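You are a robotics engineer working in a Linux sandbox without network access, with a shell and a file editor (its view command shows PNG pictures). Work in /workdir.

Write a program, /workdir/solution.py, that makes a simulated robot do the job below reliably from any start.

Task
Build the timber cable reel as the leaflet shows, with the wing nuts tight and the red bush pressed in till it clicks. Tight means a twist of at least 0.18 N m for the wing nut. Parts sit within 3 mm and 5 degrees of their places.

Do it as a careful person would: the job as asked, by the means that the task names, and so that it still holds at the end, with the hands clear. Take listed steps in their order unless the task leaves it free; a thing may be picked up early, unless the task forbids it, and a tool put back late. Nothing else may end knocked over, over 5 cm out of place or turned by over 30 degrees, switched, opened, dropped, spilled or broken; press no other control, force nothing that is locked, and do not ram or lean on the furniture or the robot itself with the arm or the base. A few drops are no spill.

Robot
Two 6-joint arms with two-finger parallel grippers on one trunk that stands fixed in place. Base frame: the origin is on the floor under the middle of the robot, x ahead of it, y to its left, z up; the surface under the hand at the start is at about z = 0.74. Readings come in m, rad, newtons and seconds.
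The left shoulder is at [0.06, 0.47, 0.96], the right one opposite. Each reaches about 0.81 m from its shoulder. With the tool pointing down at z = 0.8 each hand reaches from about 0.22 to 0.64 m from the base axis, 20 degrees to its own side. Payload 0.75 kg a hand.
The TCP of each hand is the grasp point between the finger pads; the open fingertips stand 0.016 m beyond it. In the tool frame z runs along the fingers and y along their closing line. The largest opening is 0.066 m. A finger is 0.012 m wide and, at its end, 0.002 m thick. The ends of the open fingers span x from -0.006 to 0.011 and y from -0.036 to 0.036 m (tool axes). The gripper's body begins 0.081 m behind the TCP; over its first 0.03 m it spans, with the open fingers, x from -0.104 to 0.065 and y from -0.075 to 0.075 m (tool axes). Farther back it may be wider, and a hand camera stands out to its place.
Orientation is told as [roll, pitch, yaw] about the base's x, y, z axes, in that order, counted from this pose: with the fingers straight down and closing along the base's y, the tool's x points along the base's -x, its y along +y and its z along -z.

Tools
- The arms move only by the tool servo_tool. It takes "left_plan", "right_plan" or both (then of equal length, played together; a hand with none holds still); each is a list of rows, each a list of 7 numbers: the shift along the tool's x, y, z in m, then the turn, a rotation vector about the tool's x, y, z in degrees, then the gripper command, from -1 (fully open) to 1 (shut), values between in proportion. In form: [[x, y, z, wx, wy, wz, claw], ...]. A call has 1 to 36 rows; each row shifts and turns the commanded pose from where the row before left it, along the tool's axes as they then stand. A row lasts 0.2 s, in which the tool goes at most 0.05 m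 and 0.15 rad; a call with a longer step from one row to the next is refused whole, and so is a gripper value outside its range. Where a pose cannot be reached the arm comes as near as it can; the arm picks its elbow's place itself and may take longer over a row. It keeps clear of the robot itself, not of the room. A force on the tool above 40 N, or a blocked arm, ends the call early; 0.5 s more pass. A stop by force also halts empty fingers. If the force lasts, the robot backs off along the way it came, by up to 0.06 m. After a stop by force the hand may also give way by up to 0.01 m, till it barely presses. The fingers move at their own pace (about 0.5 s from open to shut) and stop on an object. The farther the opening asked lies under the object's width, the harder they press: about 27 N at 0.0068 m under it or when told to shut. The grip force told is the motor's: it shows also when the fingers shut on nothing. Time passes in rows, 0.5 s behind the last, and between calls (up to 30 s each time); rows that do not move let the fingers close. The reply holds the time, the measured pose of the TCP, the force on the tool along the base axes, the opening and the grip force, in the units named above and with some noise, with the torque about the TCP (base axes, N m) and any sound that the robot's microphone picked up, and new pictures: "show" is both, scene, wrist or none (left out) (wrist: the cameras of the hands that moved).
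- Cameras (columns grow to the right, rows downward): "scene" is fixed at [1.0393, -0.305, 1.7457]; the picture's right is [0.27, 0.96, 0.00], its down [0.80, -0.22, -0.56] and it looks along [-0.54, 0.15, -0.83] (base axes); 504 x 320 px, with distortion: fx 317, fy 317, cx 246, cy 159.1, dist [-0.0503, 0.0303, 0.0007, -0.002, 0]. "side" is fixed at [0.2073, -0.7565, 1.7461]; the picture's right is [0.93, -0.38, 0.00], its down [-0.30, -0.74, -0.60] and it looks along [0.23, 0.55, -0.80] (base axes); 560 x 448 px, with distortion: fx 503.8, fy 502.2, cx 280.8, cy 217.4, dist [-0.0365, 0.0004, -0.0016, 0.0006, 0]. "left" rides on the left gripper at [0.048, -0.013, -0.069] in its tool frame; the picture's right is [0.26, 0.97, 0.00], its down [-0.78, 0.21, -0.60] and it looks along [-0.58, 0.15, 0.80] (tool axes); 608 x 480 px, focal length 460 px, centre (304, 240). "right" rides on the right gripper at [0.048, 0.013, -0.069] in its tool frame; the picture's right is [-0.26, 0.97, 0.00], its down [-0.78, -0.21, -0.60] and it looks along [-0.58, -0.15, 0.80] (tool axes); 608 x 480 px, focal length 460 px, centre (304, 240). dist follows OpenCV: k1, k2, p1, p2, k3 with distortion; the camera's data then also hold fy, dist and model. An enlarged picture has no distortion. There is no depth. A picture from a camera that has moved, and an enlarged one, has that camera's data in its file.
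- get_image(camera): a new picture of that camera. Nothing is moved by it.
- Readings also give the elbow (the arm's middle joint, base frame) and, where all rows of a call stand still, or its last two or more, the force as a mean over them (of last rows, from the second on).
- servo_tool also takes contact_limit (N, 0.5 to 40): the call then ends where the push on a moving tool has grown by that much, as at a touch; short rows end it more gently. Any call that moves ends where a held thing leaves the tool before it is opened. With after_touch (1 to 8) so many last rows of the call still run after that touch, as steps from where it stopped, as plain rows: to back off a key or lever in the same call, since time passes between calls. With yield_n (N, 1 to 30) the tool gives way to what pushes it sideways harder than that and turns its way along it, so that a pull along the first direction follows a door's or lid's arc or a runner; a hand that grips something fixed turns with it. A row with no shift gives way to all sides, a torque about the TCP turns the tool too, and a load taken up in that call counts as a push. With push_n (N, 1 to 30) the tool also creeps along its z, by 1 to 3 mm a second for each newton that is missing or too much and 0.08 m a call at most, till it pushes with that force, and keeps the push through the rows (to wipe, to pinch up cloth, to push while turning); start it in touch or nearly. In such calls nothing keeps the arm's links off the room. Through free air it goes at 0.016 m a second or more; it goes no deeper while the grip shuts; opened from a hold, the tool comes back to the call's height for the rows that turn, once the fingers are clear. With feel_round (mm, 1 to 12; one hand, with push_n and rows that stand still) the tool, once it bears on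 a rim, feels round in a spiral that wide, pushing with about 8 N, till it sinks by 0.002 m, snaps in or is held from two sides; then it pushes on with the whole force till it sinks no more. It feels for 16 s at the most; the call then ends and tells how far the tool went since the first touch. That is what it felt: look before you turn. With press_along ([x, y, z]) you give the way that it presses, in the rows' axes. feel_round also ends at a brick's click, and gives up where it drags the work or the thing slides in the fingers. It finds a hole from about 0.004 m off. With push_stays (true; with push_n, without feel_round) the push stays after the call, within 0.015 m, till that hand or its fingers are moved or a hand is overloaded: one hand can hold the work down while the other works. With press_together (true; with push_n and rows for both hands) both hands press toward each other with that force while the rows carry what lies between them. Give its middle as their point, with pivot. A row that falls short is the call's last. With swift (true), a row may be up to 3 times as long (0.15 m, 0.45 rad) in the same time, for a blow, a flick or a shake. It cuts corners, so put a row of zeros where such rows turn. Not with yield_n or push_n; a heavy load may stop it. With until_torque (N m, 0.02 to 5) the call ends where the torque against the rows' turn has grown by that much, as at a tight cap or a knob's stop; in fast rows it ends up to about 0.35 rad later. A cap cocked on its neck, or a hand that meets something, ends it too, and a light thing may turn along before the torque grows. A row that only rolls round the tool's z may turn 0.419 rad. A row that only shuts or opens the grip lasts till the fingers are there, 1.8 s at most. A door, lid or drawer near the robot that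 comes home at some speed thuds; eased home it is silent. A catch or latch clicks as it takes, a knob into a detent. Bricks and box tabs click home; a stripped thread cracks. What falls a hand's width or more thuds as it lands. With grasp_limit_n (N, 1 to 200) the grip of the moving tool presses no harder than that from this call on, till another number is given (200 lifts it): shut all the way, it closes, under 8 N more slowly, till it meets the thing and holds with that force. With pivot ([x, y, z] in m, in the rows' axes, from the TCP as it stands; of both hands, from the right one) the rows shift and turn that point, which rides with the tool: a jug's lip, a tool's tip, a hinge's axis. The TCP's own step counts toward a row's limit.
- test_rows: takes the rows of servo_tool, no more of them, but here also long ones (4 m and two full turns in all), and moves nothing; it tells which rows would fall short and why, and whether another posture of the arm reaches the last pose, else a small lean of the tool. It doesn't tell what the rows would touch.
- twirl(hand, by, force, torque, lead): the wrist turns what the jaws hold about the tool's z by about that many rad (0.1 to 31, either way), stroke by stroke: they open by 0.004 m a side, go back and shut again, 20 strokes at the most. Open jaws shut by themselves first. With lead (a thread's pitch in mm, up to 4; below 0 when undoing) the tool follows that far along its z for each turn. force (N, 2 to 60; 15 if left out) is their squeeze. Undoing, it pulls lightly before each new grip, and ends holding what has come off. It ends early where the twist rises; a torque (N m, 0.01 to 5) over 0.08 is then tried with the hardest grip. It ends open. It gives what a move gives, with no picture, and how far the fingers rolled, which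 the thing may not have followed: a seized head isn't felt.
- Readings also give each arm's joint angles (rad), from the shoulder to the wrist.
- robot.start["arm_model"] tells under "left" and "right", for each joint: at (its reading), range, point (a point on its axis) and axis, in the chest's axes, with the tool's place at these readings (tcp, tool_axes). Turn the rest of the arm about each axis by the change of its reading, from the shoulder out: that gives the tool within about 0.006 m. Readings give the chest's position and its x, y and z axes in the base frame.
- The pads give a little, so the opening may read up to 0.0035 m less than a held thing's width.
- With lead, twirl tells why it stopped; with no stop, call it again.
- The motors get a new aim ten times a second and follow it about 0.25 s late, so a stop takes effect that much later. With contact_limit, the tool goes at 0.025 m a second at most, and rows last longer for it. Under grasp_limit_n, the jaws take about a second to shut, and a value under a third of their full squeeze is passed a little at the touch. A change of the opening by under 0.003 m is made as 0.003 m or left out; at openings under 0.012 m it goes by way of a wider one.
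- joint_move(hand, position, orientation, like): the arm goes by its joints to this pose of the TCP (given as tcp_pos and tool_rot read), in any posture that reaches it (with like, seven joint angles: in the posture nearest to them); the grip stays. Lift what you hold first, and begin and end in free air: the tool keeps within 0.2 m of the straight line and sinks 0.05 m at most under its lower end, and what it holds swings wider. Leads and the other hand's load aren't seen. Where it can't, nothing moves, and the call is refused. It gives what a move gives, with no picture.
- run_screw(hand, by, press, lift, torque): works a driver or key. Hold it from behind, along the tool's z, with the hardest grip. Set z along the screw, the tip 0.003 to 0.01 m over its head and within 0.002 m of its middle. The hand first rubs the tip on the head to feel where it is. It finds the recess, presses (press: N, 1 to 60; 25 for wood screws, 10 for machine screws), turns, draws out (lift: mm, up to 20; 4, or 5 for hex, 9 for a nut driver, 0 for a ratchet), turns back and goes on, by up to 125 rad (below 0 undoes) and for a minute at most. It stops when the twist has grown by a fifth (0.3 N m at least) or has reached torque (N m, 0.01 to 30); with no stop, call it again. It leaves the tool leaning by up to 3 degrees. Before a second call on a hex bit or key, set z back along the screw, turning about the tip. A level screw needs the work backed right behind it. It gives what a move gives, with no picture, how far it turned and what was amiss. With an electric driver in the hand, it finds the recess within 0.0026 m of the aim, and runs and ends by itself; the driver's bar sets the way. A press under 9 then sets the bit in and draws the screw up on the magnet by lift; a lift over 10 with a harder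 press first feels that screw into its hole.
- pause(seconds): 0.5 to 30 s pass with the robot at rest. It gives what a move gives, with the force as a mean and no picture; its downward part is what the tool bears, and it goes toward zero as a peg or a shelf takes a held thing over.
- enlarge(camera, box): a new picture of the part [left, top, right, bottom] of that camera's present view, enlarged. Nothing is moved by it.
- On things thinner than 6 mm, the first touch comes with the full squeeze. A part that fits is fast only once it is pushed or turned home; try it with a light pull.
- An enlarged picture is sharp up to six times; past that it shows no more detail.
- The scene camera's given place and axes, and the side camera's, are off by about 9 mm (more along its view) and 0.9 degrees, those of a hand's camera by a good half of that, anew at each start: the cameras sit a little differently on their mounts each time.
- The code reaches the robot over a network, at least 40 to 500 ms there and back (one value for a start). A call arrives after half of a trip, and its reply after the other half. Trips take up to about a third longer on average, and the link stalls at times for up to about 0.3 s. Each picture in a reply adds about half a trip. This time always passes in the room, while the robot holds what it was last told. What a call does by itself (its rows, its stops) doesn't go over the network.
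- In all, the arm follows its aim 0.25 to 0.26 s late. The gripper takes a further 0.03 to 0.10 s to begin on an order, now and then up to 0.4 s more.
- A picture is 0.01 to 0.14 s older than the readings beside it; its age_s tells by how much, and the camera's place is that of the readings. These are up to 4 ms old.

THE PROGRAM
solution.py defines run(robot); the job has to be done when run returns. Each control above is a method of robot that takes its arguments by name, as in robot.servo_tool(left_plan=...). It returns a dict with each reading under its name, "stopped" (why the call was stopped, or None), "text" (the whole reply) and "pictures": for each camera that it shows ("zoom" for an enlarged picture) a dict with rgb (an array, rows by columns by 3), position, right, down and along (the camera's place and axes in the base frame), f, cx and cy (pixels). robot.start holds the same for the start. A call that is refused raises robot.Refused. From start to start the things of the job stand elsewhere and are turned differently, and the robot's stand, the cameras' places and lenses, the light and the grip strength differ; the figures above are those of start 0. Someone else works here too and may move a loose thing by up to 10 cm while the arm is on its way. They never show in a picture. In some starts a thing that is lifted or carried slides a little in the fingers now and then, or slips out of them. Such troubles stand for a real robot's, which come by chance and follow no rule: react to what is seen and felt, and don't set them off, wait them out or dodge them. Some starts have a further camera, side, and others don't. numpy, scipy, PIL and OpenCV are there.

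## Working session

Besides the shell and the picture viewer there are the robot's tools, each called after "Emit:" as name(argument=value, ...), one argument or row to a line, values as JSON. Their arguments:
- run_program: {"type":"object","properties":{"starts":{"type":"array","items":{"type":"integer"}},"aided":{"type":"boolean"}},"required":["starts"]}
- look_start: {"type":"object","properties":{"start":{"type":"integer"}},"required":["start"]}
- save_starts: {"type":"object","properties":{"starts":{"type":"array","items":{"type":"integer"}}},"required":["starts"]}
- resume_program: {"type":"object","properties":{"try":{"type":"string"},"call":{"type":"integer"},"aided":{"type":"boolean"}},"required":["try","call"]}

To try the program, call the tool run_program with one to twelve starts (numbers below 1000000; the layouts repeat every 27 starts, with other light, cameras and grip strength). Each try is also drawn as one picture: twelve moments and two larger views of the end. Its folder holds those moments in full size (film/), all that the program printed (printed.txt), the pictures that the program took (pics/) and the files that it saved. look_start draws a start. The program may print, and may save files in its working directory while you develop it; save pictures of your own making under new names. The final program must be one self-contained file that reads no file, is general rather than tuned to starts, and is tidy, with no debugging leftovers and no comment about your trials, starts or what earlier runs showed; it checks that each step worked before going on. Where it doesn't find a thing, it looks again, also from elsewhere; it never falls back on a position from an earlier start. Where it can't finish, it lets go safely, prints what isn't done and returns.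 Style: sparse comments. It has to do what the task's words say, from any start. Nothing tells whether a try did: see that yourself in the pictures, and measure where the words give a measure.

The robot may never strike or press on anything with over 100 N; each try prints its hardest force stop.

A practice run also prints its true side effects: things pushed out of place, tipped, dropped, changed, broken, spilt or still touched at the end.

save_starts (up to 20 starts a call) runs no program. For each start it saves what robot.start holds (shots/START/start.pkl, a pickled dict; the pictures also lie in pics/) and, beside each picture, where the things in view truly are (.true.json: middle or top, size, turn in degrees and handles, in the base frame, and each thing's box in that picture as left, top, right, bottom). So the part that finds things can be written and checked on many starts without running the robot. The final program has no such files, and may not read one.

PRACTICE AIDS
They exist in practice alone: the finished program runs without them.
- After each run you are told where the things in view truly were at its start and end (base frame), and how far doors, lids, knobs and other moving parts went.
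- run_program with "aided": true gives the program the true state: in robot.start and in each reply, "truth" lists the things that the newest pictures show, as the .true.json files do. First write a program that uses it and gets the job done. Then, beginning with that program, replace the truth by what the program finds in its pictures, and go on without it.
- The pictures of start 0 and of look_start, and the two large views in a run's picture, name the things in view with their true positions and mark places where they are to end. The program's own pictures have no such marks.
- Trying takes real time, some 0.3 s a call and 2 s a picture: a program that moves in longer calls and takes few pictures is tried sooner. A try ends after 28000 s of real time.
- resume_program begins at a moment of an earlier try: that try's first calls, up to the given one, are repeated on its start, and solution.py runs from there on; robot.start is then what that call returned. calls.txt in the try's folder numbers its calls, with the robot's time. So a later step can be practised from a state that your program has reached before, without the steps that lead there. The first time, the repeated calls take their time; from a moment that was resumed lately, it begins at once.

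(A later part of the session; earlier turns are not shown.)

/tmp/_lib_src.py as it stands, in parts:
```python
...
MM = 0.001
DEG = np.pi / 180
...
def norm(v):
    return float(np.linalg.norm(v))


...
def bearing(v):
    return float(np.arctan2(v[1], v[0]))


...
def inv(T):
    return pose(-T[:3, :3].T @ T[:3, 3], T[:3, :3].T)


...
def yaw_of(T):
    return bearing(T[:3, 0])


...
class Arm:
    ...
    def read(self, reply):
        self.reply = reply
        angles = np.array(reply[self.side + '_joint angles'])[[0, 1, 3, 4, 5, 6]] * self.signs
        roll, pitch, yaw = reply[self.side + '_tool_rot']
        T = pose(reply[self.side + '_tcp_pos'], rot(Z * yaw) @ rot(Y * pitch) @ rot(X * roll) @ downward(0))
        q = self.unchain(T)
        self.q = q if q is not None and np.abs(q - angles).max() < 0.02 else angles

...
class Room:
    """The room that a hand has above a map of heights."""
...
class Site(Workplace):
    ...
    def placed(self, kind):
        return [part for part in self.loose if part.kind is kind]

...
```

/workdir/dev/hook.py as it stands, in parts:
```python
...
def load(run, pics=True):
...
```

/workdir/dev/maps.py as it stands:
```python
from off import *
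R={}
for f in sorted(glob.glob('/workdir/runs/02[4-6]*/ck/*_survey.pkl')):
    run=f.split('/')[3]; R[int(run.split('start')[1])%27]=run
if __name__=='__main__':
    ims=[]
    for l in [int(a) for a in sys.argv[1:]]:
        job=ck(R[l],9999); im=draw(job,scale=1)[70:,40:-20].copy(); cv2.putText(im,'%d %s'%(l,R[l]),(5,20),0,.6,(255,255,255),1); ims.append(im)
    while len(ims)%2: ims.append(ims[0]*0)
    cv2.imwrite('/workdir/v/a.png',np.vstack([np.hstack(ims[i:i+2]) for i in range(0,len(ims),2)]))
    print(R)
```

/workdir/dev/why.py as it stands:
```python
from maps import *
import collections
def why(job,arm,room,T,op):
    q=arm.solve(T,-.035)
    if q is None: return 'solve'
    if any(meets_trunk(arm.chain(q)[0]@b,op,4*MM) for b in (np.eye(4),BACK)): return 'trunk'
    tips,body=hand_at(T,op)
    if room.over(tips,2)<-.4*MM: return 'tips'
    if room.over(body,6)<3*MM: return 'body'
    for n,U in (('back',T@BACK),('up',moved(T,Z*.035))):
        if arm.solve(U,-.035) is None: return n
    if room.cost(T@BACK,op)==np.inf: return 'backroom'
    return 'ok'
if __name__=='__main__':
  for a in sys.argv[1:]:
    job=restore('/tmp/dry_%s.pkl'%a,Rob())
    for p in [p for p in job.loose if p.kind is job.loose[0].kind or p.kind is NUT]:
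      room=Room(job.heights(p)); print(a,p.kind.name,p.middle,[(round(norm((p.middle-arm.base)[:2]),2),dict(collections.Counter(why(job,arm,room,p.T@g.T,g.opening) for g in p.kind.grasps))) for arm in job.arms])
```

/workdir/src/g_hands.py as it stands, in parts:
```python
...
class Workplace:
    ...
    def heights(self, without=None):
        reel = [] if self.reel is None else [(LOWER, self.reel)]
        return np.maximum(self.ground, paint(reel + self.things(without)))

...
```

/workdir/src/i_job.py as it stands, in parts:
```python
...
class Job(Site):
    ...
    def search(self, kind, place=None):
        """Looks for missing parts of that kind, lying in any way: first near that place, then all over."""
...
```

```bash
cd /workdir; ls keep/031_start179/snaps | head -12; ls keep/031_start179/snaps | awk -F_ '$1>=440 && $1<=470'; awk '$1>=443 && $1<=468' keep/031_start179/dbg.txt | cut -c1-170; cat dev/sm.py dev/vp.py dev/tr.py; cd dev; python3 tr.py 031_start179 48 60
```

```text
0042_reel.jpg
0048_reel.jpg
0049_see.jpg
0059_see.jpg
0065_held.jpg
0071_see.jpg
0077_held.jpg
0077_reel.jpg
0084_reel.jpg
0084_see.jpg
0085_see.jpg
0091_held.jpg
0443_see.jpg
0451_held.jpg
0451_reel.jpg
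0457_held.jpg
0457_reel.jpg
0465_reel.jpg
0465_see.jpg
0466_reel.jpg
0467_reel.jpg
0467_see.jpg
0468_see.jpg
443 954   see washer 0.8 70 [ 0.7 -0.  -1.9  0.   0.8  0. ]
444 955   settle 0 [-1.7 -0.3 -0.8  1.3 -0.5 -3.5] 0.8
446 957   settle 1 [ 0.1 -0.4 -0.  -4.4  7.1  1.7] 3.9
448 959   touch 5.5 [ 0.2  0.5  0.8  5.8 -9.2 -2.8] [2.3, 0.9, 18.9]
449 960   grip 21.3 33.0 [ 0.2  0.5  0.8  5.8 -9.2 -2.8] True 11
451 963   held [0.82, 0.89] 57 [-1.7  0.2 -2.2  0.1 -0.1 -0. ]
451 963   reel 0.76 144 [ -0.9   3.1   0.3  -1.8  -4.3 -22.8]
452 965   settle 0 [-0.2 -0.4 -0.   2.5  1.6 -0.6] 5.8
455 968   dip 8.0 2.5
455 968   insert False [ 0.5  0.2  8.5 -2.2  0.7  5.6]
457 970   held [0.23, 0.66] 56 [ -5.   -0.6   3.6   0.5 448.8  -0.2]
457 970   reel 0.77 154 [-0.2  0.3  0.4 -0.7 -4.6 -0.7]
458 972   settle 0 [-0.1  0.2 -0.   0.7  2.4 -2.8] 6.4
461 975   dip 8.0 -1.6
462 976   insert True [  2.8   0.7   3.4   6.  -11.   -2.2]
465 981   reel 0.82 266 [-0.1 -0.4  0.4 -3.3 -2.3 -4.4]
465 981   see washer 0.32 81 [-0.4 -0.5  3.5  0.3 -0.1  0. ]
466 983   reel 0.94 379 [-0.  -0.   0.5 -2.2 -2.8  0.7]
467 986   reel 0.89 307 [ 0.4 -0.1  0.3 -3.1 -5.1 -0.4]
467 986   see washer 0.5 77 [-0.3 -1.   1.9 -0.2  0.3 -0. ]
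467 986   sits washer [ 0.1 -1.   0.5 -0.2  0.3 -0. ]
467 986 === step 14 cpu 86 pics 114
467 986 fetch wing nut inf
467 986 shift wing nut [('right', 1.61), ('right', 3.33), ('left', 4.89), ('left', 5.44)]
467 986 pick right wing nut [315.2 -66.9 748. ] tilt 75 q [ 0.9  0.7  1.7  0.3  0.7 -1.4]
468 994   see wing nut 0.9 133 [  1.3   0.4  -0.2  -1.4  -1.8 -39.8]
import sys,glob,cv2,numpy as np
ims=[]
for a in sys.argv[2:]:
    s,n=a.split(':')
    for f in sorted(glob.glob(f'/workdir/keep/{sys.argv[1]}_start{s}/snaps/{int(n.split("_")[0]):04d}_{n.split("_")[1] if "_" in n else "*"}.jpg')):
        i=cv2.imread(f); cv2.putText(i,s,(5,50),0,.8,(0,255,255),2); ims.append(i)
n=len(ims); c=1 if n==1 else 2 if n<=4 else 3
if n>1: ims=[cv2.resize(i,None,fx=.8 if n<=4 else .6,fy=.8 if n<=4 else .6,interpolation=cv2.INTER_AREA) for i in ims]
while len(ims)%c: ims.append(ims[0]*0)
cv2.imwrite('/workdir/v/a.png',np.vstack([np.hstack(ims[i:i+c]) for i in range(0,len(ims),c)]))
import sys,cv2,numpy as np
from hook import load
ims=[]
for a in sys.argv[1:]:
    s,ns=a.split(':'); L=load('/workdir/keep/'+s)
    for n in map(int,ns.split(',')):
        for m,name,k,r in L:
            if m>=n and any('file' in p for p in r['pictures'].values()):
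                p=[p for p in r['pictures'].values() if 'file' in p][0]; i=cv2.resize(cv2.imread(p['file']),(608,480)); cv2.putText(i,'%s %d'%(s[-3:],m),(5,20),0,.7,(0,255,255),2); ims.append(i); break
c=2 if len(ims)<=4 else 3
while len(ims)%c: ims.append(ims[0]*0)
cv2.imwrite('/workdir/v/a.png',np.vstack([np.hstack(ims[i:i+c]) for i in range(0,len(ims),c)]))
import sys,numpy as np
from hook import load
np.set_printoptions(precision=3,suppress=True,linewidth=200)
L=load('/workdir/keep/'+sys.argv[1]); lo,hi=int(sys.argv[2]),int(sys.argv[3])
for n,name,k,r in L:
    if lo<=n<=hi:
        for side in('right','left'):
            if side+'_plan' in k:
                P=np.array(k[side+'_plan'])
                print(n,side[0],len(P),'sum',(P[:,:3].sum(0)*1e3).round(1),P[:,3:6].sum(0).round(1),'c%.2f'%P[-1,6],'p',(np.array(r[side+'_tcp_pos'])*1e3).round(1),'rot',np.array(r[side+'_tool_rot']).round(2),'F',np.array(r[side+'_contact_force']).round(0),'w%.1f'%(r[side+'_width']*1e3),'t%.1f'%r['clock'],r['stopped'] or '',r['text'].partition('heard:')[2].partition('\n')[0])
48 r 5 sum [ -0.2  38.6 -97.7] [-0.7 12.5  4.5] c-1.00 p [ 432.4 -256.2 1003.5] rot [-0.03  0.18  0.46] F [-10.  -6.  -4.] w66.0 t174.3  
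49 r 14 sum [-175.6   63.2  248. ] [ -6.4 -58.4 -18. ] c-0.24 p [609.8 -57.1 795.4] rot [-0.04 -0.83  0.81] F [-10.  -5.   5.] w41.1 t184.9  
50 r 3 sum [ 1.2  1.9 30.3] [-1.4 -0.  -1.1] c-0.24 p [624.7 -40.6 774.8] rot [-0.04 -0.84  0.84] F [-13.  -8.   5.] w41.1 t186.4  
51 r 3 sum [-4.8 -0.1 11.9] [ 0.1 -0.4 -0.3] c-0.24 p [633.8 -31.2 770.5] rot [-0.04 -0.84  0.84] F [-14. -10.   5.] w41.1 t187.7  
52 r 1 sum [5.8 0.1 1.4] [0.1 0.4 0.1] c-0.24 p [634.3 -30.7 770.1] rot [-0.05 -0.85  0.84] F [4. 2. 3.] w41.1 t188.6  
53 r 1 sum [-15.3  -1.6 -10.5] [ 0.3 -1.  -0.1] c-0.24 p [630.8 -33.3 763.7] rot [-0.05 -0.83  0.84] F [17. 12. -8.] w41.1 t189.5  
54 r 1 sum [26.1  2.4 12.8] [-0.3  2.2  0.3] c-0.24 p [631.1 -34.2 763. ] rot [-0.04 -0.83  0.83] F [-7. -5.  7.] w41.1 t190.4  
55 r 1 sum [-3.2 -0.2  0.2] [-0.  -0.5 -0.3] c-0.24 p [631.2 -34.  763. ] rot [-0.04 -0.83  0.83] F [-16. -11.   8.] w41.1 t191.2  
56 r 2 sum [0. 0. 0.] [0. 0. 0.] c1.00 p [629.4 -31.7 762.3] rot [-0.05 -0.83  0.85] F [-8. -4.  5.] w9.1 t192.5  
57 r 3 sum [-12.5   0.2  -6.9] [ 0.2 -1.1 -0.2] c0.36 p [630.7 -32.1 761.7] rot [-0.05 -0.83  0.85] F [12.  6. -5.] w21.1 t193.8  
58 r 4 sum [ -6.8  -4.3 -48.7] [ 0.6 -0.5 -0.1] c0.36 p [607.6 -54.9 791.7] rot [-0.06 -0.83  0.85] F [13.  8. -6.] w21.1 t195.3  
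59 r 19 sum [ 203.9  124.5 -106.2] [ -7.4  48.6 -14.2] c-0.83 p [ 321.3 -228.4  806.3] rot [-0.03 -0.01  1.07] F [1. 1. 3.] w60.1 t202.0  
60 r 3 sum [ 0.   4.5 33.6] [-0.3  0.2  0.3] c-0.83 p [ 317.6 -225.4  773.2] rot [-0.02 -0.01  1.07] F [1. 1. 3.] w60.1 t203.5  
```

```bash
cd /workdir/dev; python3 sm.py 031 179:49_see 179:451_held 179:457_held 179:465_see 179:467_see 179:48_reel
```

```text
(no output)
```

View /workdir/v/a.png

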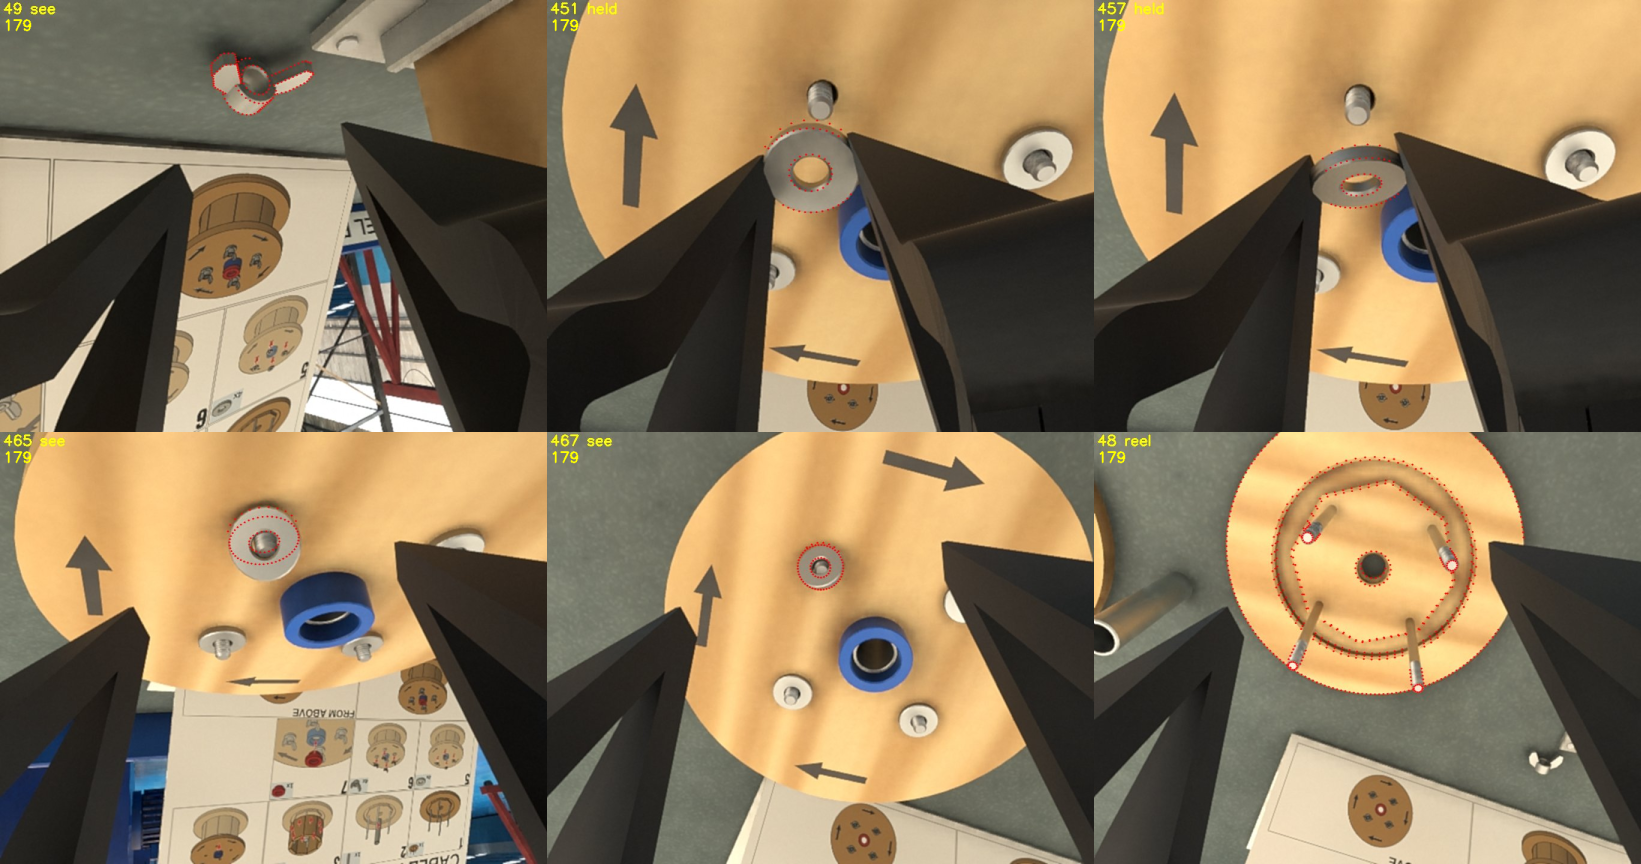

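```bash
cd /workdir/dev; cat > t.py <<'E'
import glob,re,numpy as np,collections
S=collections.defaultdict(list)
for f in sorted(glob.glob('/workdir/keep/0[23][0-9]_start*/dbg.txt')):
    if f.split('/')[3]<'025': continue
    L=open(f).read().split('\n')
    for i,l in enumerate(L):
        m=re.search(r'sits (\w+( nut)?)',l)
        if m:
            s=re.search(r'see .* (\d\.\d+) (\d+) ',L[i-1])
            S[m.group(1)].append((float(s.group(1)),int(s.group(2)),f.split('/')[3],l.split()[0]))
for k,v in S.items():
    a=np.array([x[0] for x in v]); print(k,len(a),np.percentile(a,[1,5,25,50,75]).round(2)); print('  ',sorted(v)[:10])
E
python3 t.py; grep -c "" /dev/null; grep -h "held.*" ../keep/03[01]_start*/dbg.txt | wc -l
cat > t2.py <<'E'
import glob,os
from hook import load
for d in sorted(glob.glob('/workdir/keep/0[23][0-9]_start*')):
    if os.path.basename(d)<'025': continue
    try: L=load(d)
    except Exception as e: print(d,e); continue
    bad=[(n,t['centre'],t['tilt']) for n,name,k,r in L for t in r.get('truth',[]) if 'washer' in t['name'] and 0.858<t['centre'][2]<0.868 and r.get('right_width',0)>0.06]
    if bad: print(os.path.basename(d),len(bad),bad[0],bad[-1])
E
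python3 t2.py
```

```text
0
778
027_start60 9 (559, [0.295, -0.03, 0.86], 2) (632, [0.295, -0.033, 0.86], 0)
027_start67 7 (538, [0.331, -0.067, 0.86], 1) (611, [0.328, -0.068, 0.863], 1)
027_start74 11 (427, [0.282, -0.019, 0.865], 1) (596, [0.283, -0.016, 0.864], 1)
028_start90 2 (542, [0.336, -0.054, 0.861], 0) (543, [0.336, -0.055, 0.86], 0)
028_start95 7 (428, [0.279, -0.019, 0.859], 0) (556, [0.28, -0.02, 0.861], 0)
029_start103 1 (588, [0.341, -0.071, 0.859], 1) (588, [0.341, -0.071, 0.859], 1)
029_start104 2 (388, [0.354, -0.071, 0.86], 1) (415, [0.354, -0.071, 0.859], 1)
029_start106 6 (468, [0.29, -0.098, 0.864], 3) (559, [0.289, -0.093, 0.859], 1)
029_start109 2 (387, [0.323, -0.039, 0.86], 0) (388, [0.324, -0.039, 0.859], 0)
030_start114 3 (401, [0.322, -0.023, 0.863], 1) (464, [0.314, -0.027, 0.865], 1)
030_start117 1 (440, [0.306, -0.093, 0.866], 1) (440, [0.306, -0.093, 0.866], 1)
030_start133 7 (475, [0.32, -0.038, 0.863], 1) (569, [0.319, -0.043, 0.861], 1)
031_start121 2 (371, [0.329, -0.072, 0.861], 0) (432, [0.331, -0.073, 0.861], 1)
031_start122 4 (399, [0.298, -0.025, 0.861], 1) (497, [0.3, -0.023, 0.867], 7)
031_start124 1 (455, [0.362, -0.067, 0.862], 1) (455, [0.362, -0.067, 0.862], 1)
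031_start128 5 (362, [0.301, -0.008, 0.864], 0) (446, [0.307, -0.011, 0.863], 0)
031_start179 66 (465, [0.435, -0.289, 0.863], 46) (826, [0.417, -0.315, 0.863], 49)Traceback (most recent call last):
  File "/workdir/dev/t.py", line 10, in <module>
    S[m.group(1)].append((float(s.group(1)),int(s.group(2)),f.split('/')[3],l.split()[0]))
                                ^^^^^^^
AttributeError: 'NoneType' object has no attribute 'group'
```

```bash
cd /workdir/dev; sed -i 's/s=re.search(r.see .\* (.d\\.\\d+) (.d+) .,L\[i-1\])/s=re.search(r"see \\D* ([\\d.]+) (\\d+) ",L[i-1])/' t.py; python3 - <<'E'
import glob,re,numpy as np,collections
S=collections.defaultdict(list); H=[]
for f in sorted(glob.glob('/workdir/keep/0[23][0-9]_start*/dbg.txt')):
    if f.split('/')[3]<'025': continue
    L=open(f).read().split('\n'); cur=None
    for i,l in enumerate(L):
        m=re.search(r'  sits (\w+( nut)?)',l)
        if m:
            s=re.search(r'see \D* ([\d.]+) (\d+) ',L[i-1])
            if s: S[m.group(1)].append((float(s.group(1)),int(s.group(2)),f.split('/')[3],l.split()[0]))
        m=re.search(r'pick \w+ (\w+)',l)
        if m: cur=m.group(1)
        m=re.search(r'held .*\] \d+ \[(.*)\]',l)
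        if m and cur in('washer','bush'):
            v=np.array(m.group(1).split(),float)
            if abs(v[4])>100: H.append((f.split('/')[3],l.split()[0],cur,l[l.index('held'):], [x[-70:] for x in L[i+1:i+8] if 'insert' in x or 'touch' in x][:1]))
for k,v in S.items():
    a=np.array([x[0] for x in v]); print(k,len(a),np.percentile(a,[1,5,25,50,75]).round(2)); print('  ',sorted(v)[:10])
for h in H: print(*h)
E
```

```text
tube 108 [0.77 0.81 0.85 0.89 0.91]
   [(0.75, 100, '030_start110', '58'), (0.77, 111, '029_start103', '396'), (0.78, 125, '031_start122', '373'), (0.79, 118, '028_start81', '87'), (0.81, 116, '027_start72', '64'), (0.81, 118, '029_start104', '65'), (0.81, 118, '030_start114', '62'), (0.81, 124, '030_start115', '334'), (0.82, 107, '031_start128', '71'), (0.83, 113, '029_start108', '76')]
stave 847 [0.64 0.75 0.85 0.9  0.94]
   [(0.51, 93, '027_start74', '399'), (0.53, 90, '027_start60', '336'), (0.54, 83, '027_start65', '279'), (0.58, 117, '031_start128', '305'), (0.6, 102, '029_start108', '345'), (0.61, 119, '029_start103', '240'), (0.62, 130, '029_start108', '219'), (0.63, 100, '029_start103', '242'), (0.64, 76, '027_start61', '333'), (0.64, 95, '029_start107', '337')]
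washer 183 [0.67 0.77 0.84 0.87 0.9 ]
   [(0.5, 77, '031_start179', '467'), (0.65, 78, '030_start111', '478'), (0.68, 78, '031_start119', '495'), (0.7, 70, '027_start72', '522'), (0.72, 78, '030_start111', '448'), (0.73, 77, '029_start125', '485'), (0.74, 70, '030_start115', '470'), (0.76, 70, '027_start70', '551'), (0.76, 70, '030_start110', '445'), (0.77, 70, '028_start89', '513')]
wing nut 332 [0.56 0.68 0.76 0.81 0.85]
   [(0.5, 93, '030_start115', '942'), (0.51, 153, '029_start105', '921'), (0.55, 133, '028_start91', '1021'), (0.56, 127, '028_start83', '919'), (0.56, 133, '030_start133', '987'), (0.56, 146, '031_start119', '1016'), (0.57, 120, '030_start113', '1050'), (0.57, 136, '027_start72', '1032'), (0.57, 156, '027_start65', '968'), (0.58, 150, '027_start69', '1071')]
bush 72 [0.72 0.78 0.83 0.9  0.95]
   [(0.71, 77, '027_start65', '1130'), (0.73, 75, '029_start100', '868'), (0.75, 77, '030_start114', '941'), (0.78, 77, '029_start102', '868'), (0.78, 79, '028_start90', '1863'), (0.78, 79, '031_start121', '982'), (0.78, 81, '027_start72', '1032'), (0.78, 81, '028_start91', '1021'), (0.79, 75, '029_start108', '886'), (0.79, 77, '030_start117', '909')]
028_start83 927 bush held [0.24, 0.8] 72 [  0.2  -0.2   0.6  -3.5 104.1   3.7] ['932 2054   touch 3.0 [  2.5  -2.2   1.4 -10.7  -8.7   9.3]']
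030_start110 414 washer held [0.18, 0.54] 59 [ -2.3  -0.1   2.5   0.2 432.6  -0.1] ['417 948   insert True [ 0.6 -0.9  3.2  3.6 -9.7  3.3]']
031_start122 496 washer held [0.76, 0.95] 51 [  -0.8    0.1    1.2   -0.  -134.8   -0. ] ['498 1035   touch 2.0 [ 0.4  0.5  0.8 -5.9  7.8  0.4] [-7.6, 10.6, 7.8]']
031_start123 405 washer held [0.48, 0.89] 57 [  0.   -0.1  -0.2  -0.9 143.9   0.1] ['409 899   insert True [ 0.8 -0.5  0.7  1.6 -0.1  0.4]']
031_start179 457 washer held [0.23, 0.66] 56 [ -5.   -0.6   3.6   0.5 448.8  -0.2] ['462 976   insert True [  2.8   0.7   3.4   6.  -11.   -2.2]']
```

```bash
cd /workdir; grep -n "wing nut" keep/031_start179/dbg.txt | grep -v "see wing\|sits" | awk '$1+0<700' | cut -c1-170 | head -50; awk '$1>=560 && $1<=590' keep/031_start179/dbg.txt | cut -c1-170; ls runs/031_start179/film
```

```text
38:40 131   found wing nut 0.86 [495.7 242.5 751. ] 90 True
39:40 131   found wing nut 0.78 [319.5 -76.6 751. ] 90 True
40:40 131   found wing nut 0.63 [480.  -44.4 751. ] 90 True
41:40 131   found wing nut 0.54 [637.6 -39.4 751. ] 90 True
51:48 174 shift wing nut [('right', 11.39)]
52:48 174 pick right wing nut [648.1 -39.1 748. ] tilt 57 q None
58:56 192 TROUBLE Trouble('the fingers missed the wing nut') 
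302:329 755 shift wing nut [('right', 7.17), ('right', 10.7)]
303:329 755 pick right wing nut [646.8 -38.5 748. ] tilt 49 q None
309:340 777 TROUBLE Trouble('the fingers missed the wing nut') 
447:467 986 fetch wing nut inf
448:467 986 shift wing nut [('right', 1.61), ('right', 3.33), ('left', 4.89), ('left', 5.44)]
449:467 986 pick right wing nut [315.2 -66.9 748. ] tilt 75 q [ 0.9  0.7  1.7  0.3  0.7 -1.4]
460:481 1014 fetch wing nut 0.26
461:481 1014 pick right wing nut [ 378.1 -229.1  854. ] tilt 0 q [ 0.7  0.3  1.8 -0.   1.   0.9]
514:562 1197 fetch wing nut inf
515:562 1197 shift wing nut [('right', 5.77), ('left', 7.33)]
516:562 1197 pick right wing nut [472.9 -36.7 748. ] tilt 90 q [ 0.8  0.9  1.1 -0.1  0.8  0.1]
521:572 1215 TROUBLE Trouble('the fingers do not get round the wing nut') 
523:574 1218 fetch wing nut inf
524:574 1218 shift wing nut [('right', 7.33), ('left', 7.34)]
525:574 1218 pick right wing nut [474.3 -34.9 748. ] tilt 90 q [ 0.8  1.   1.1 -0.1  0.9  0.2]
535:587 1259 fetch wing nut inf
536:587 1259 shift wing nut [('right', 1.45), ('right', 4.31)]
537:587 1259 pick right wing nut [ 462.7 -753.2  748.1] tilt 75 q [-0.7  0.9  1.3  0.2  1.1  1. ]
548:600 1287 fetch wing nut 0.21
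549:600 1287 pick right wing nut [ 440.6 -339.5  854. ] tilt 0 q [ 0.3  0.3  1.8 -0.   1.   0.3]
599:678 1456 fetch wing nut inf
600:678 1456 shift wing nut [('left', 3.69), ('left', 4.39)]
601:678 1456 pick left wing nut [505.1 237.9 748. ] tilt 75 q [-0.5  0.6  1.7  0.   0.5 -0.1]
612:695 1492 fetch wing nut 0.24
613:695 1492 pick right wing nut [ 445.1 -177.7  854. ] tilt 0 q [ 0.7  0.6  1.4 -0.   1.2 -0.1]
663:785 1663 fetch wing nut inf
664:785 1663 shift wing nut []
665:785 1663 TROUBLE Trouble('no hand can move the wing nut') 
667:785 1663 fetch wing nut inf
668:785 1663 shift wing nut []
669:785 1663 TROUBLE Trouble('no hand can move the wing nut') 
671:785 1663 fetch wing nut inf
672:785 1663 shift wing nut []
673:785 1663 TROUBLE Lost('the wing nut was lost from sight') 
674:788 1682   closer wing nut [644.9  34.5 740. ] [740.] []
676:789 1685   found wing nut 0.84 [651.9  39.3 748.8] 90 True
678:789 1685 fetch wing nut inf
679:789 1685 shift wing nut []
680:789 1685 TROUBLE Trouble('no hand can move the wing nut') 
682:789 1685 fetch wing nut inf
683:789 1685 shift wing nut []
684:789 1685 TROUBLE Trouble('no hand can move the wing nut') 
686:789 1685 fetch wing nut inf
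562 1197   reel 0.82 108 [-1.8 -2.2  0.5  0.8 -2.4 -8.6]
562 1197   see wing nut 0.8 147 [-0.7 -0.  -0.2  0.9  0.  22.1]
562 1197   sits wing nut [-0.7 -0.  -0.   0.9  0.  22.1]
562 1197 === step 15 cpu 96 pics 131
562 1197 fetch wing nut inf
562 1197 shift wing nut [('right', 5.77), ('left', 7.33)]
562 1197 pick right wing nut [472.9 -36.7 748. ] tilt 90 q [ 0.8  0.9  1.1 -0.1  0.8  0.1]
563 1206   see wing nut 0.73 134 [   2.5    2.4   -2.6  300.8 -352.3  -52.5]
566 1209   settle 2 [  6.   -0.8   4.5   9.6 -15.2  -2.2] -4.5
569 1213   settle 2 [-5.9  5.4 -0.   1.8  0.3 16.2] 3.0
572 1215   touch 9.000000000000002 [  4.6  -4.5  -5.9  -4.6   6.4 -17.2] [0.5, 0.8, 11.1]
572 1215 TROUBLE Trouble('the fingers do not get round the wing nut') 
574 1218 === step 15 cpu 102 pics 132
574 1218 fetch wing nut inf
574 1218 shift wing nut [('right', 7.33), ('left', 7.34)]
574 1218 pick right wing nut [474.3 -34.9 748. ] tilt 90 q [ 0.8  1.   1.1 -0.1  0.9  0.2]
575 1238   see wing nut 0.76 138 [   0.7   -0.3   -0.9  278.5 -306.9   15.6]
576 1240   settle 0 [ 0.1  1.3  1.2  8.3 -1.3  1.5] -1.2
579 1243   settle 2 [-0.3 -0.2  0.  -7.1  5.1  4.5] -0.1
580 1244   grip 9.4 33.3 [ 0.3  0.2 -0.1  7.1 -5.1 -4.5] False 11
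581 1246 set right [ 460.7 -751.9  748. ] q [-0.6  0.7  1.5  0.   0.8 -0.4]
582 1252   held [0.77, 0.94] 65 [-0.4  0.1 -0.   0.1  0.1 -0.4]
583 1254   settle 0 [-0.6 -0.3 -0.   2.7 -0.3 -6. ] 3.7
585 1256   touch 5.5 [ 1.9 -1.2  2.9 -8.9 -8.2  3.8] [-0.3, -0.3, 15.5]
587 1259 === step 15 cpu 120 pics 134
587 1259 fetch wing nut inf
587 1259 shift wing nut [('right', 1.45), ('right', 4.31)]
587 1259 pick right wing nut [ 462.7 -753.2  748.1] tilt 75 q [-0.7  0.9  1.3  0.2  1.1  1. ]
588 1267   see wing nut 0.71 118 [  -1.5    0.9    2.  -101.6 -346.1  -29.2]
589 1268   settle 0 [-0.2 -0.4  0.5 -4.7 -3.6 -1.7] -0.5
590 1270   settle 0 [ 0.9  0.3 -0.   3.2 -1.   4.3] 5.8
00_0s.png
01_59s.png
02_100s.png
03_195s.png
04_305s.png
05_479s.png
06_660s.png
07_907s.png
08_1120s.png
09_1384s.png
10_1625s.png
11_1939s.png
```

```bash
cd /workdir; awk '$1>=329 && $1<=345' keep/031_start179/dbg.txt | cut -c1-170; cd dev; python3 tr.py 031_start179 330 345;  awk '$1>=785 && $1<=789' ../keep/031_start179/dbg.txt | tail -5 | cut -c1-200; grep -n "788" ../keep/031_start152/dbg.txt 2>/dev/null| head -2; awk '$1>=788 && $1<=806' ../keep/030_start152/dbg.txt | cut -c1-170; python3 sm.py 031 179:330_see 179:49_see
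```

```text
329 755   reel 0.94 121 [-0.1  0.4  0.8 -3.8 -3.6  4.2]
329 755   see stave 0.91 101 [-0.2  0.3  2.2 -1.3  0.8  4.6]
329 755   sits stave [-0.1  0.6  0.5 -1.3  0.8  4.6]
329 755 === step 9 cpu 71 pics 87
329 755 shift wing nut [('right', 7.17), ('right', 10.7)]
329 755 pick right wing nut [646.8 -38.5 748. ] tilt 49 q None
330 766   see wing nut 0.37 142 [ -13.5   12.5    2.  -176.9  -75.9  209.1]
331 767   see wing nut 0.88 144 [  -4.1   16.1   -1.3 -354.3  -16.4  -49.8]
334 771   settle 2 [ 0.7 -0.1  0.4  0.9  0.7  6.5] -0.4
339 776   settle 4 [ 0.1 -1.8 -1.1 10.1  3.5  1.2] 1.1
340 777   grip 4.4 32.8 [ -0.1   2.    1.1 -10.1  -3.5  -1.2] False 19
340 777 TROUBLE Trouble('the fingers missed the wing nut') 
342 780 === step 9 cpu 77 pics 89
343 784   reel 0.96 224 [ 0.1  0.   0.3 -4.7 -2.6  0.3]
344 786   reel 0.96 225 [-0.4  0.   0.3 -4.5 -2.3 -0.7]
344 786   see tube 0.91 125 [-0.7  0.   2.1 -1.2  4.2 -0. ]
344 786   sits tube [-0.1  0.1  0.5 -1.2  4.2 -0. ]
344 786   reel 0.96 226 [ 0.  -0.   0.3 -4.6 -2.3  0.1]
344 786   see stave 0.82 99 [ -0.1  -0.7  -1.7   0.4   8.5 -10.3]
344 786   sits stave [  0.1  -0.5  -0.4   0.4   8.5 -10.3]
344 786   reel 0.96 226 [-0.  -0.   0.3 -4.5 -2.2 -0.1]
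344 786   see stave 0.87 99 [ 0.8  0.4 -1.   7.7  2.  -2.8]
344 786   sits stave [ 0.7  0.2 -0.3  7.7  2.  -2.8]
344 786   reel 0.96 226 [ 0.   0.   0.3 -4.6 -2.2  0. ]
344 786   see stave 0.95 100 [ 1.7  0.8 -0.1  4.  -9.5  5.5]
344 786   sits stave [ 1.2  0.6 -0.   4.  -9.5  5.5]
344 786   reel 0.96 226 [-0.  -0.   0.3 -4.5 -2.2  0. ]
344 786   see stave 0.9 129 [ -0.3  -0.3   3.3  11.1  -4.1 -12.6]
344 786   sits stave [  0.7  -0.5   0.9  11.1  -4.1 -12.6]
344 786   reel 0.96 226 [ 0.   0.   0.3 -4.6 -2.2 -0. ]
344 786   see stave 0.9 98 [ -0.5  -0.9   3.2  -4.2   0.2 -14.2]
344 786   sits stave [  0.4  -0.1   0.8  -4.2   0.2 -14.2]
344 786   reel 0.96 226 [ 0.   0.   0.3 -4.6 -2.3 -0. ]
344 786   see stave 0.8 81 [ 2.1  2.3 -6.   3.8 -3.4 -4.3]
344 786   sits stave [ 1.5  1.1 -2.2  3.8 -3.4 -4.3]
344 786   reel 0.96 226 [ 0.   0.   0.3 -4.5 -2.3 -0. ]
344 786   see stave 0.75 88 [ 0.1 -1.   1.2  1.8  2.7 19.2]
344 786   sits stave [ 0.3 -1.   0.3  1.8  2.7 19.2]
344 786   reel 0.96 226 [-0.  -0.   0.3 -4.5 -2.3  0. ]
344 786   see stave 0.99 78 [ 0.3 -0.6 -2.4 -3.7  3.7  6.8]
344 786   sits stave [ 0.5 -0.2 -0.6 -3.7  3.7  6.8]
344 786 fetch upper flange 0.02
344 786 pick right upper flange [ 517.8 -591.8  740. ] tilt 0 q [-0.2  0.7  1.5 -0.   0.9  0.1]
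345 790   see upper flange 0.97 194 [ 0.2 -0.3  1.2 -1.4 -4.3  0.7]
330 r 26 sum [-104.  -100.5  137.4] [ 17.8 -40.9  92.1] c-0.29 p [593.9 -47.5 797.2] rot [-0.01 -0.83  0.55] F [-7. -8.  5.] w42.9 t766.1  
331 r 1 sum [0. 0. 0.] [0. 0. 0.] c-0.29 p [594.1 -47.3 797.4] rot [-0.01 -0.84  0.55] F [-6. -7.  5.] w42.9 t767.3  
332 r 3 sum [-0.1 17.4 31.2] [ 2.2 -0.1  2. ] c-0.29 p [605.9 -19.4 777.4] rot [-0.01 -0.84  0.5 ] F [-10. -10.   5.] w42.9 t769.0  
333 r 1 sum [-0.2 -4.3  0.5] [ 0.4  0.1 -0.2] c-0.29 p [607.1 -19.8 777.6] rot [-0.02 -0.85  0.51] F [-6. -7.  4.] w42.9 t769.8  
334 r 1 sum [ 0.8 -2.  -0. ] [0.6 0.2 0.5] c-0.29 p [607.3 -21.8 776.5] rot [-0.02 -0.84  0.49] F [ -9. -10.   5.] w42.9 t770.7  
335 r 3 sum [-0.6 -1.1 19. ] [-0.1 -0.1 -0.3] c-0.29 p [619.1 -13.7 765. ] rot [-0.02 -0.84  0.5 ] F [-11. -13.   5.] w42.9 t772.0  
336 r 1 sum [-0.  -2.9  0.5] [0.1 0.1 0.3] c-0.29 p [619.2 -13.7 764.9] rot [-0.02 -0.84  0.5 ] F [-9. -8.  6.] w43.2 t772.9  
337 r 1 sum [-0.  -2.9  0.5] [0.1 0.1 0.1] c-0.29 p [620.2 -13.6 765.3] rot [-0.02 -0.84  0.5 ] F [-4. -2.  4.] w43.2 t773.9  
338 r 1 sum [ 1.5 -2.5 -0. ] [0.7 0.4 0.2] c-0.29 p [620.1 -14.2 765.1] rot [-0.01 -0.84  0.48] F [-7. -4.  3.] w43.4 t774.8  
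339 r 1 sum [ 0.5 -1.8 -0. ] [ 0.5  0.1 -0.6] c-0.29 p [620.5 -14.3 765.6] rot [-0.04 -0.84  0.51] F [-4. -1.  3.] w43.4 t775.7  
340 r 2 sum [0. 0. 0.] [0. 0. 0.] c1.00 p [608.9   1.8 767.8] rot [-0.02 -0.85  0.52] F [ 5. 11.  0.] w4.4 t776.9  
341 r 3 sum [-11.6  22.3  -9. ] [-1.6 -1.7 -0.4] c0.50 p [612.9  -2.9 767.7] rot [-0.03 -0.85  0.52] F [-6. -5.  1.] w16.4 t778.2  
342 r 4 sum [ -7.9  -2.5 -48.6] [-0.2 -0.3 -0.1] c0.50 p [589.6 -25.4 795.7] rot [-0.04 -0.84  0.52] F [10. 12. -8.] w16.4 t779.7  
343 r 11 sum [ 150.3 -142.4 -254.8] [-0.4 58.8 -2.3] c-1.00 p [ 434.3 -253.1 1002.2] rot [-0.03  0.18  0.48] F [-1. -0. -5.] w66.0 t784.2  
344 r 3 sum [-21.4 -10.6 -10.9] [0.4 1.3 0.3] c-1.00 p [ 456.9 -252.  1020.2] rot [-0.03  0.18  0.48] F [-12.  -7.  -5.] w66.0 t785.9  
345 r 13 sum [ -56.5 -350.   213.7] [-3.8 -9.5 49.4] c-1.00 p [ 524.9 -595.8  819.2] rot [-0.02 -0.02 -0.38] F [ 1. -0.  3.] w66.0 t790.3  
789 1685 TROUBLE Trouble('no hand can move the wing nut') 
789 1685 === step 17 cpu 149 pics 168
789 1685 fetch wing nut inf
789 1685 shift wing nut []
789 1685 TROUBLE Lost('the wing nut was lost from sight') 
788 1988   tumbled [(np.float64(0.86), array([640.2, -37.5, 748. ]), 90), (np.float64(0.86), array([639.5, -37.5, 748. ]), 90)]
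788 1988   found wing nut 0.86 [640.2 -37.5 748. ] 90 True
788 1988 === step 17 cpu 169 pics 178
788 1988 shift wing nut [('right', 7.89), ('right', 11.4)]
788 1988 pick right wing nut [650.6 -36.7 748. ] tilt 49 q None
790 2013   see wing nut 0.85 138 [ -2.4  -1.   -1.1  -6.6  -4.4 -21.5]
792 2016   settle 1 [-0.3 -0.4 -0.   2.3 -0.4  1.5] 0.0
795 2020   settle 2 [ 0.   1.  -0.   4.4  1.1  2.8] 0.8
797 2022   touch 5.5 [ 0.7 -0.2 -1.   5.2  1.1 -8.5] [-0.5, -1.0, 6.3]
798 2024   grip 31.4 26.7 [ 0.7 -0.2 -1.   5.2  1.1 -8.5] True 15
799 2025 set right [ 394.  -694.   743.2] q [-0.8  0.6  1.9  0.7  0.8 -0. ]
801 2034   held [0.81, 0.82] 115 [  0.4   0.1   1.2  -4.7   0.6 -16.6]
802 2036   settle 0 [-1.6 -1.3 -0.  -4.5  3.3  0. ] 5.0
804 2039   touch 5.5 [  4.1  -2.    1.4   8.3 -10.9 -19.7] [-2.2, 0.0, 17.7]
806 2042 === step 17 cpu 177 pics 180
806 2042 fetch wing nut 0.21
806 2042 pick right wing nut [ 398.4 -691.6  740. ] tilt 0 q [-0.6  0.6  1.9 -0.   0.7 -0.5]
```

```bash
cd /workdir/dev; python3 - <<'E'
import glob,re
for f in sorted(glob.glob('/workdir/keep/0[23][0-9]_start*/dbg.txt')):
    if f.split('/')[3]<'028': continue
    L=open(f).read().split('\n')
    for i,l in enumerate(L):
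        if 'missed the wing' in l:
            j=max(k for k in range(i) if ' pick ' in L[k])
            see=[x for x in L[j:i] if ' see ' in x][-1]
            print(f.split('/')[3],l.split()[0],L[j-1].split()[2],re.search(r'\[.*tilt \d+',L[j]).group(0),L[i-1].split()[3],see[see.index('nut')+4:])
E
cat > t.py <<'E'
from why import *
job=ck('031_start179',792)
p=job.placed(NUT)[0]; print(p.middle,yaw_of(p.T@inv(p.rest.T))/DEG,p.T[:3,2])
for d in (0,6):
  room=Room(np.maximum(job.heights(p)-d*MM,0))
  for a in job.arms:
    print(a.side,norm((p.middle-a.base)[:2]),bearing(p.middle-a.base)/DEG,[(k,why(job,a,room,p.T@g.T,g.opening)) for k,g in enumerate(NUT.grasps) if why(job,a,room,p.T@g.T,g.opening)!='solve'])
E
python3 t.py
```

```text
028_start83 481 shift [339.1  69.9 756. ] tilt 60 0.0 0.87 139 [-2.5  2.9  3.1  7.  -4.6 -1.1]
028_start83 723 shift [280.3 -88.9 748. ] tilt 60 32.0 0.89 145 [  -4.1   -1.1    1.2    4.2 -314.1    3.9]
028_start89 580 shift [ 339.  -110.9  862. ] tilt 60 0.0 0.91 141 [  3.6   3.2   1.2  -1.8 354.6  16.7]
028_start89 889 shift [298.3  -7.8 748. ] tilt 60 31.5 0.91 137 [  -3.1    2.    -0.3  -96.6 -333.8    6.8]
028_start90 747 shift [327.1 -71.9 862. ] tilt 60 32.0 0.85 131 [  -1.1    6.6    4.1 -504.    -8.2   16.6]
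028_start90 985 shift [608.1 352.8 748. ] tilt 60 0.0 0.84 141 [  6.    0.9  -0.8   8.5   0.8 -46.2]
028_start90 1017 shift [330.9 -64.  862. ] tilt 60 3.5 0.89 133 [  -3.5   -0.4   -1.1    6.1 -347.8   44.7]
028_start95 744 shift [336.8 273.3 756. ] tilt 60 31.9 0.77 137 [   0.4    1.3   -0.1 -135.5  342.1   -8. ]
028_start95 864 shift [337.  274.8 756. ] tilt 60 31.0 0.61 134 [  2.1  -2.6   0.3 -71.1 -34.3  -4.5]
028_start95 993 shift [665.2 350.2 748. ] tilt 45 0.0 0.86 147 [  5.9   2.   -2.8 -15.5   0.1  18.2]
028_start95 1005 shift [664.1 334.1 748. ] tilt 60 0.0 0.82 140 [  -1.2    0.8    2.  -370.4 -382.6  -23.4]
028_start95 1021 shift [666.3 329.2 748. ] tilt 68 9.6 0.81 126 [   3.2   -0.7    2.  -122.3 -488.2   20.1]
028_start95 1032 shift [670.9 328.8 748. ] tilt 68 10.5 0.87 120 [ -7.   -8.8  -2.5 341.3 -60.6 113.1]
029_start125 361 shift [647.  -38.7 748. ] tilt 53 0.0 0.9 137 [ 1.5  0.  -1.3 -7.4 -0.4  9.6]
030_start112 46 shift [ 361.1 -275.   748. ] tilt 75 32.0 0.86 109 [ 0.7  0.3  1.6  4.1 -2.8 15.4]
030_start112 611 shift [368.1  89.  756. ] tilt 75 32.0 0.81 139 [  -2.6    4.2   -0.3  -55.6 -345.1    0. ]
030_start113 530 shift [311.9 -29.2 748. ] tilt 75 31.9 0.83 106 [   1.1   -2.3    3.2  -85.6 -184.6   28.5]
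030_start114 681 shift [342.8 415.6 748. ] tilt 75 40.1 0.91 138 [ -1.6  -0.1   0.9   2.7 -10.   15.5]
030_start114 789 shift [341.5 415.8 748. ] tilt 75 15.4 0.78 114 [  0.3   3.    0.3 -41.5  15.   -7.5]
030_start117 568 shift [357.8 134.5 756.1] tilt 60 6.7 0.9 140 [  -0.6   -0.8   -2.  -173.3 -306.9   -1.3]
030_start152 817 shift [ 397.9 -679.9  748. ] tilt 75 31.2 0.58 115 [ 1.  -0.5 -4.4 31.2 83.1 65.3]
031_start119 528 shift [ 447.7 -688.2  748.1] tilt 75 2.4 0.8 114 [ -0.2   1.5  -0.5 -29.8 -38.9  26.6]
031_start119 876 shift [347.3  18.7 748.1] tilt 63 9.0 0.91 127 [  0.7  -1.3  -0.2 341.9  87.   -0.7]
031_start121 787 shift [349.5 440.8 748. ] tilt 75 32.0 0.74 125 [   0.9   -1.2    1.4   10.1 -176.8    9.6]
031_start121 797 shift [350.5 439.5 748. ] tilt 75 41.0 0.82 132 [  -6.1    0.1   -0.2    6.6 -357.3 -151.7]
031_start121 806 shift [344.4 439.4 748. ] tilt 60 7.0 0.74 141 [  -4.8    5.3    1.3  -51.3 -366.9 -201.6]
031_start121 820 shift [329.5 452.4 749. ] tilt 75 41.7 0.76 135 [   0.9    0.5   -3.3 -160.  -160.   -23.4]
031_start121 829 shift [330.5 453.2 749. ] tilt 75 41.7 0.85 132 [  -3.1    3.8   -1.1 -292.1 -220.3 -181.6]
031_start122 522 shift [407.  194.6 748. ] tilt 90 6.8 0.91 140 [  -0.6   -0.1   -0.6 -169.1 -146.4   10.8]
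031_start122 725 shift [288.4 -30.5 863.8] tilt 75 32.0 0.89 138 [  -0.5    0.1   -1.2 -259.8 -249.2   -2. ]
031_start128 470 shift [303.8 211.5 756. ] tilt 75 31.8 0.83 131 [ -1.9   1.3   2.4  53.1 -16.3 -12. ]
031_start179 56 shift [648.1 -39.1 748. ] tilt 57 9.1 0.85 140 [-0.3  1.3 -1.6 -6.4 -0.8 33.7]
031_start179 340 shift [646.8 -38.5 748. ] tilt 49 4.4 0.88 144 [  -4.1   16.1   -1.3 -354.3  -16.4  -49.8]
[0.65 0.04 0.75] 159.081871723687 [-0.36 -0.93  0.  ]
right 0.7804051990607639 40.70208203886369 []
left 0.7320232269310026 -36.07792602407387 []
right 0.7804051990607639 40.70208203886369 []
left 0.7320232269310026 -36.07792602407387 []
```

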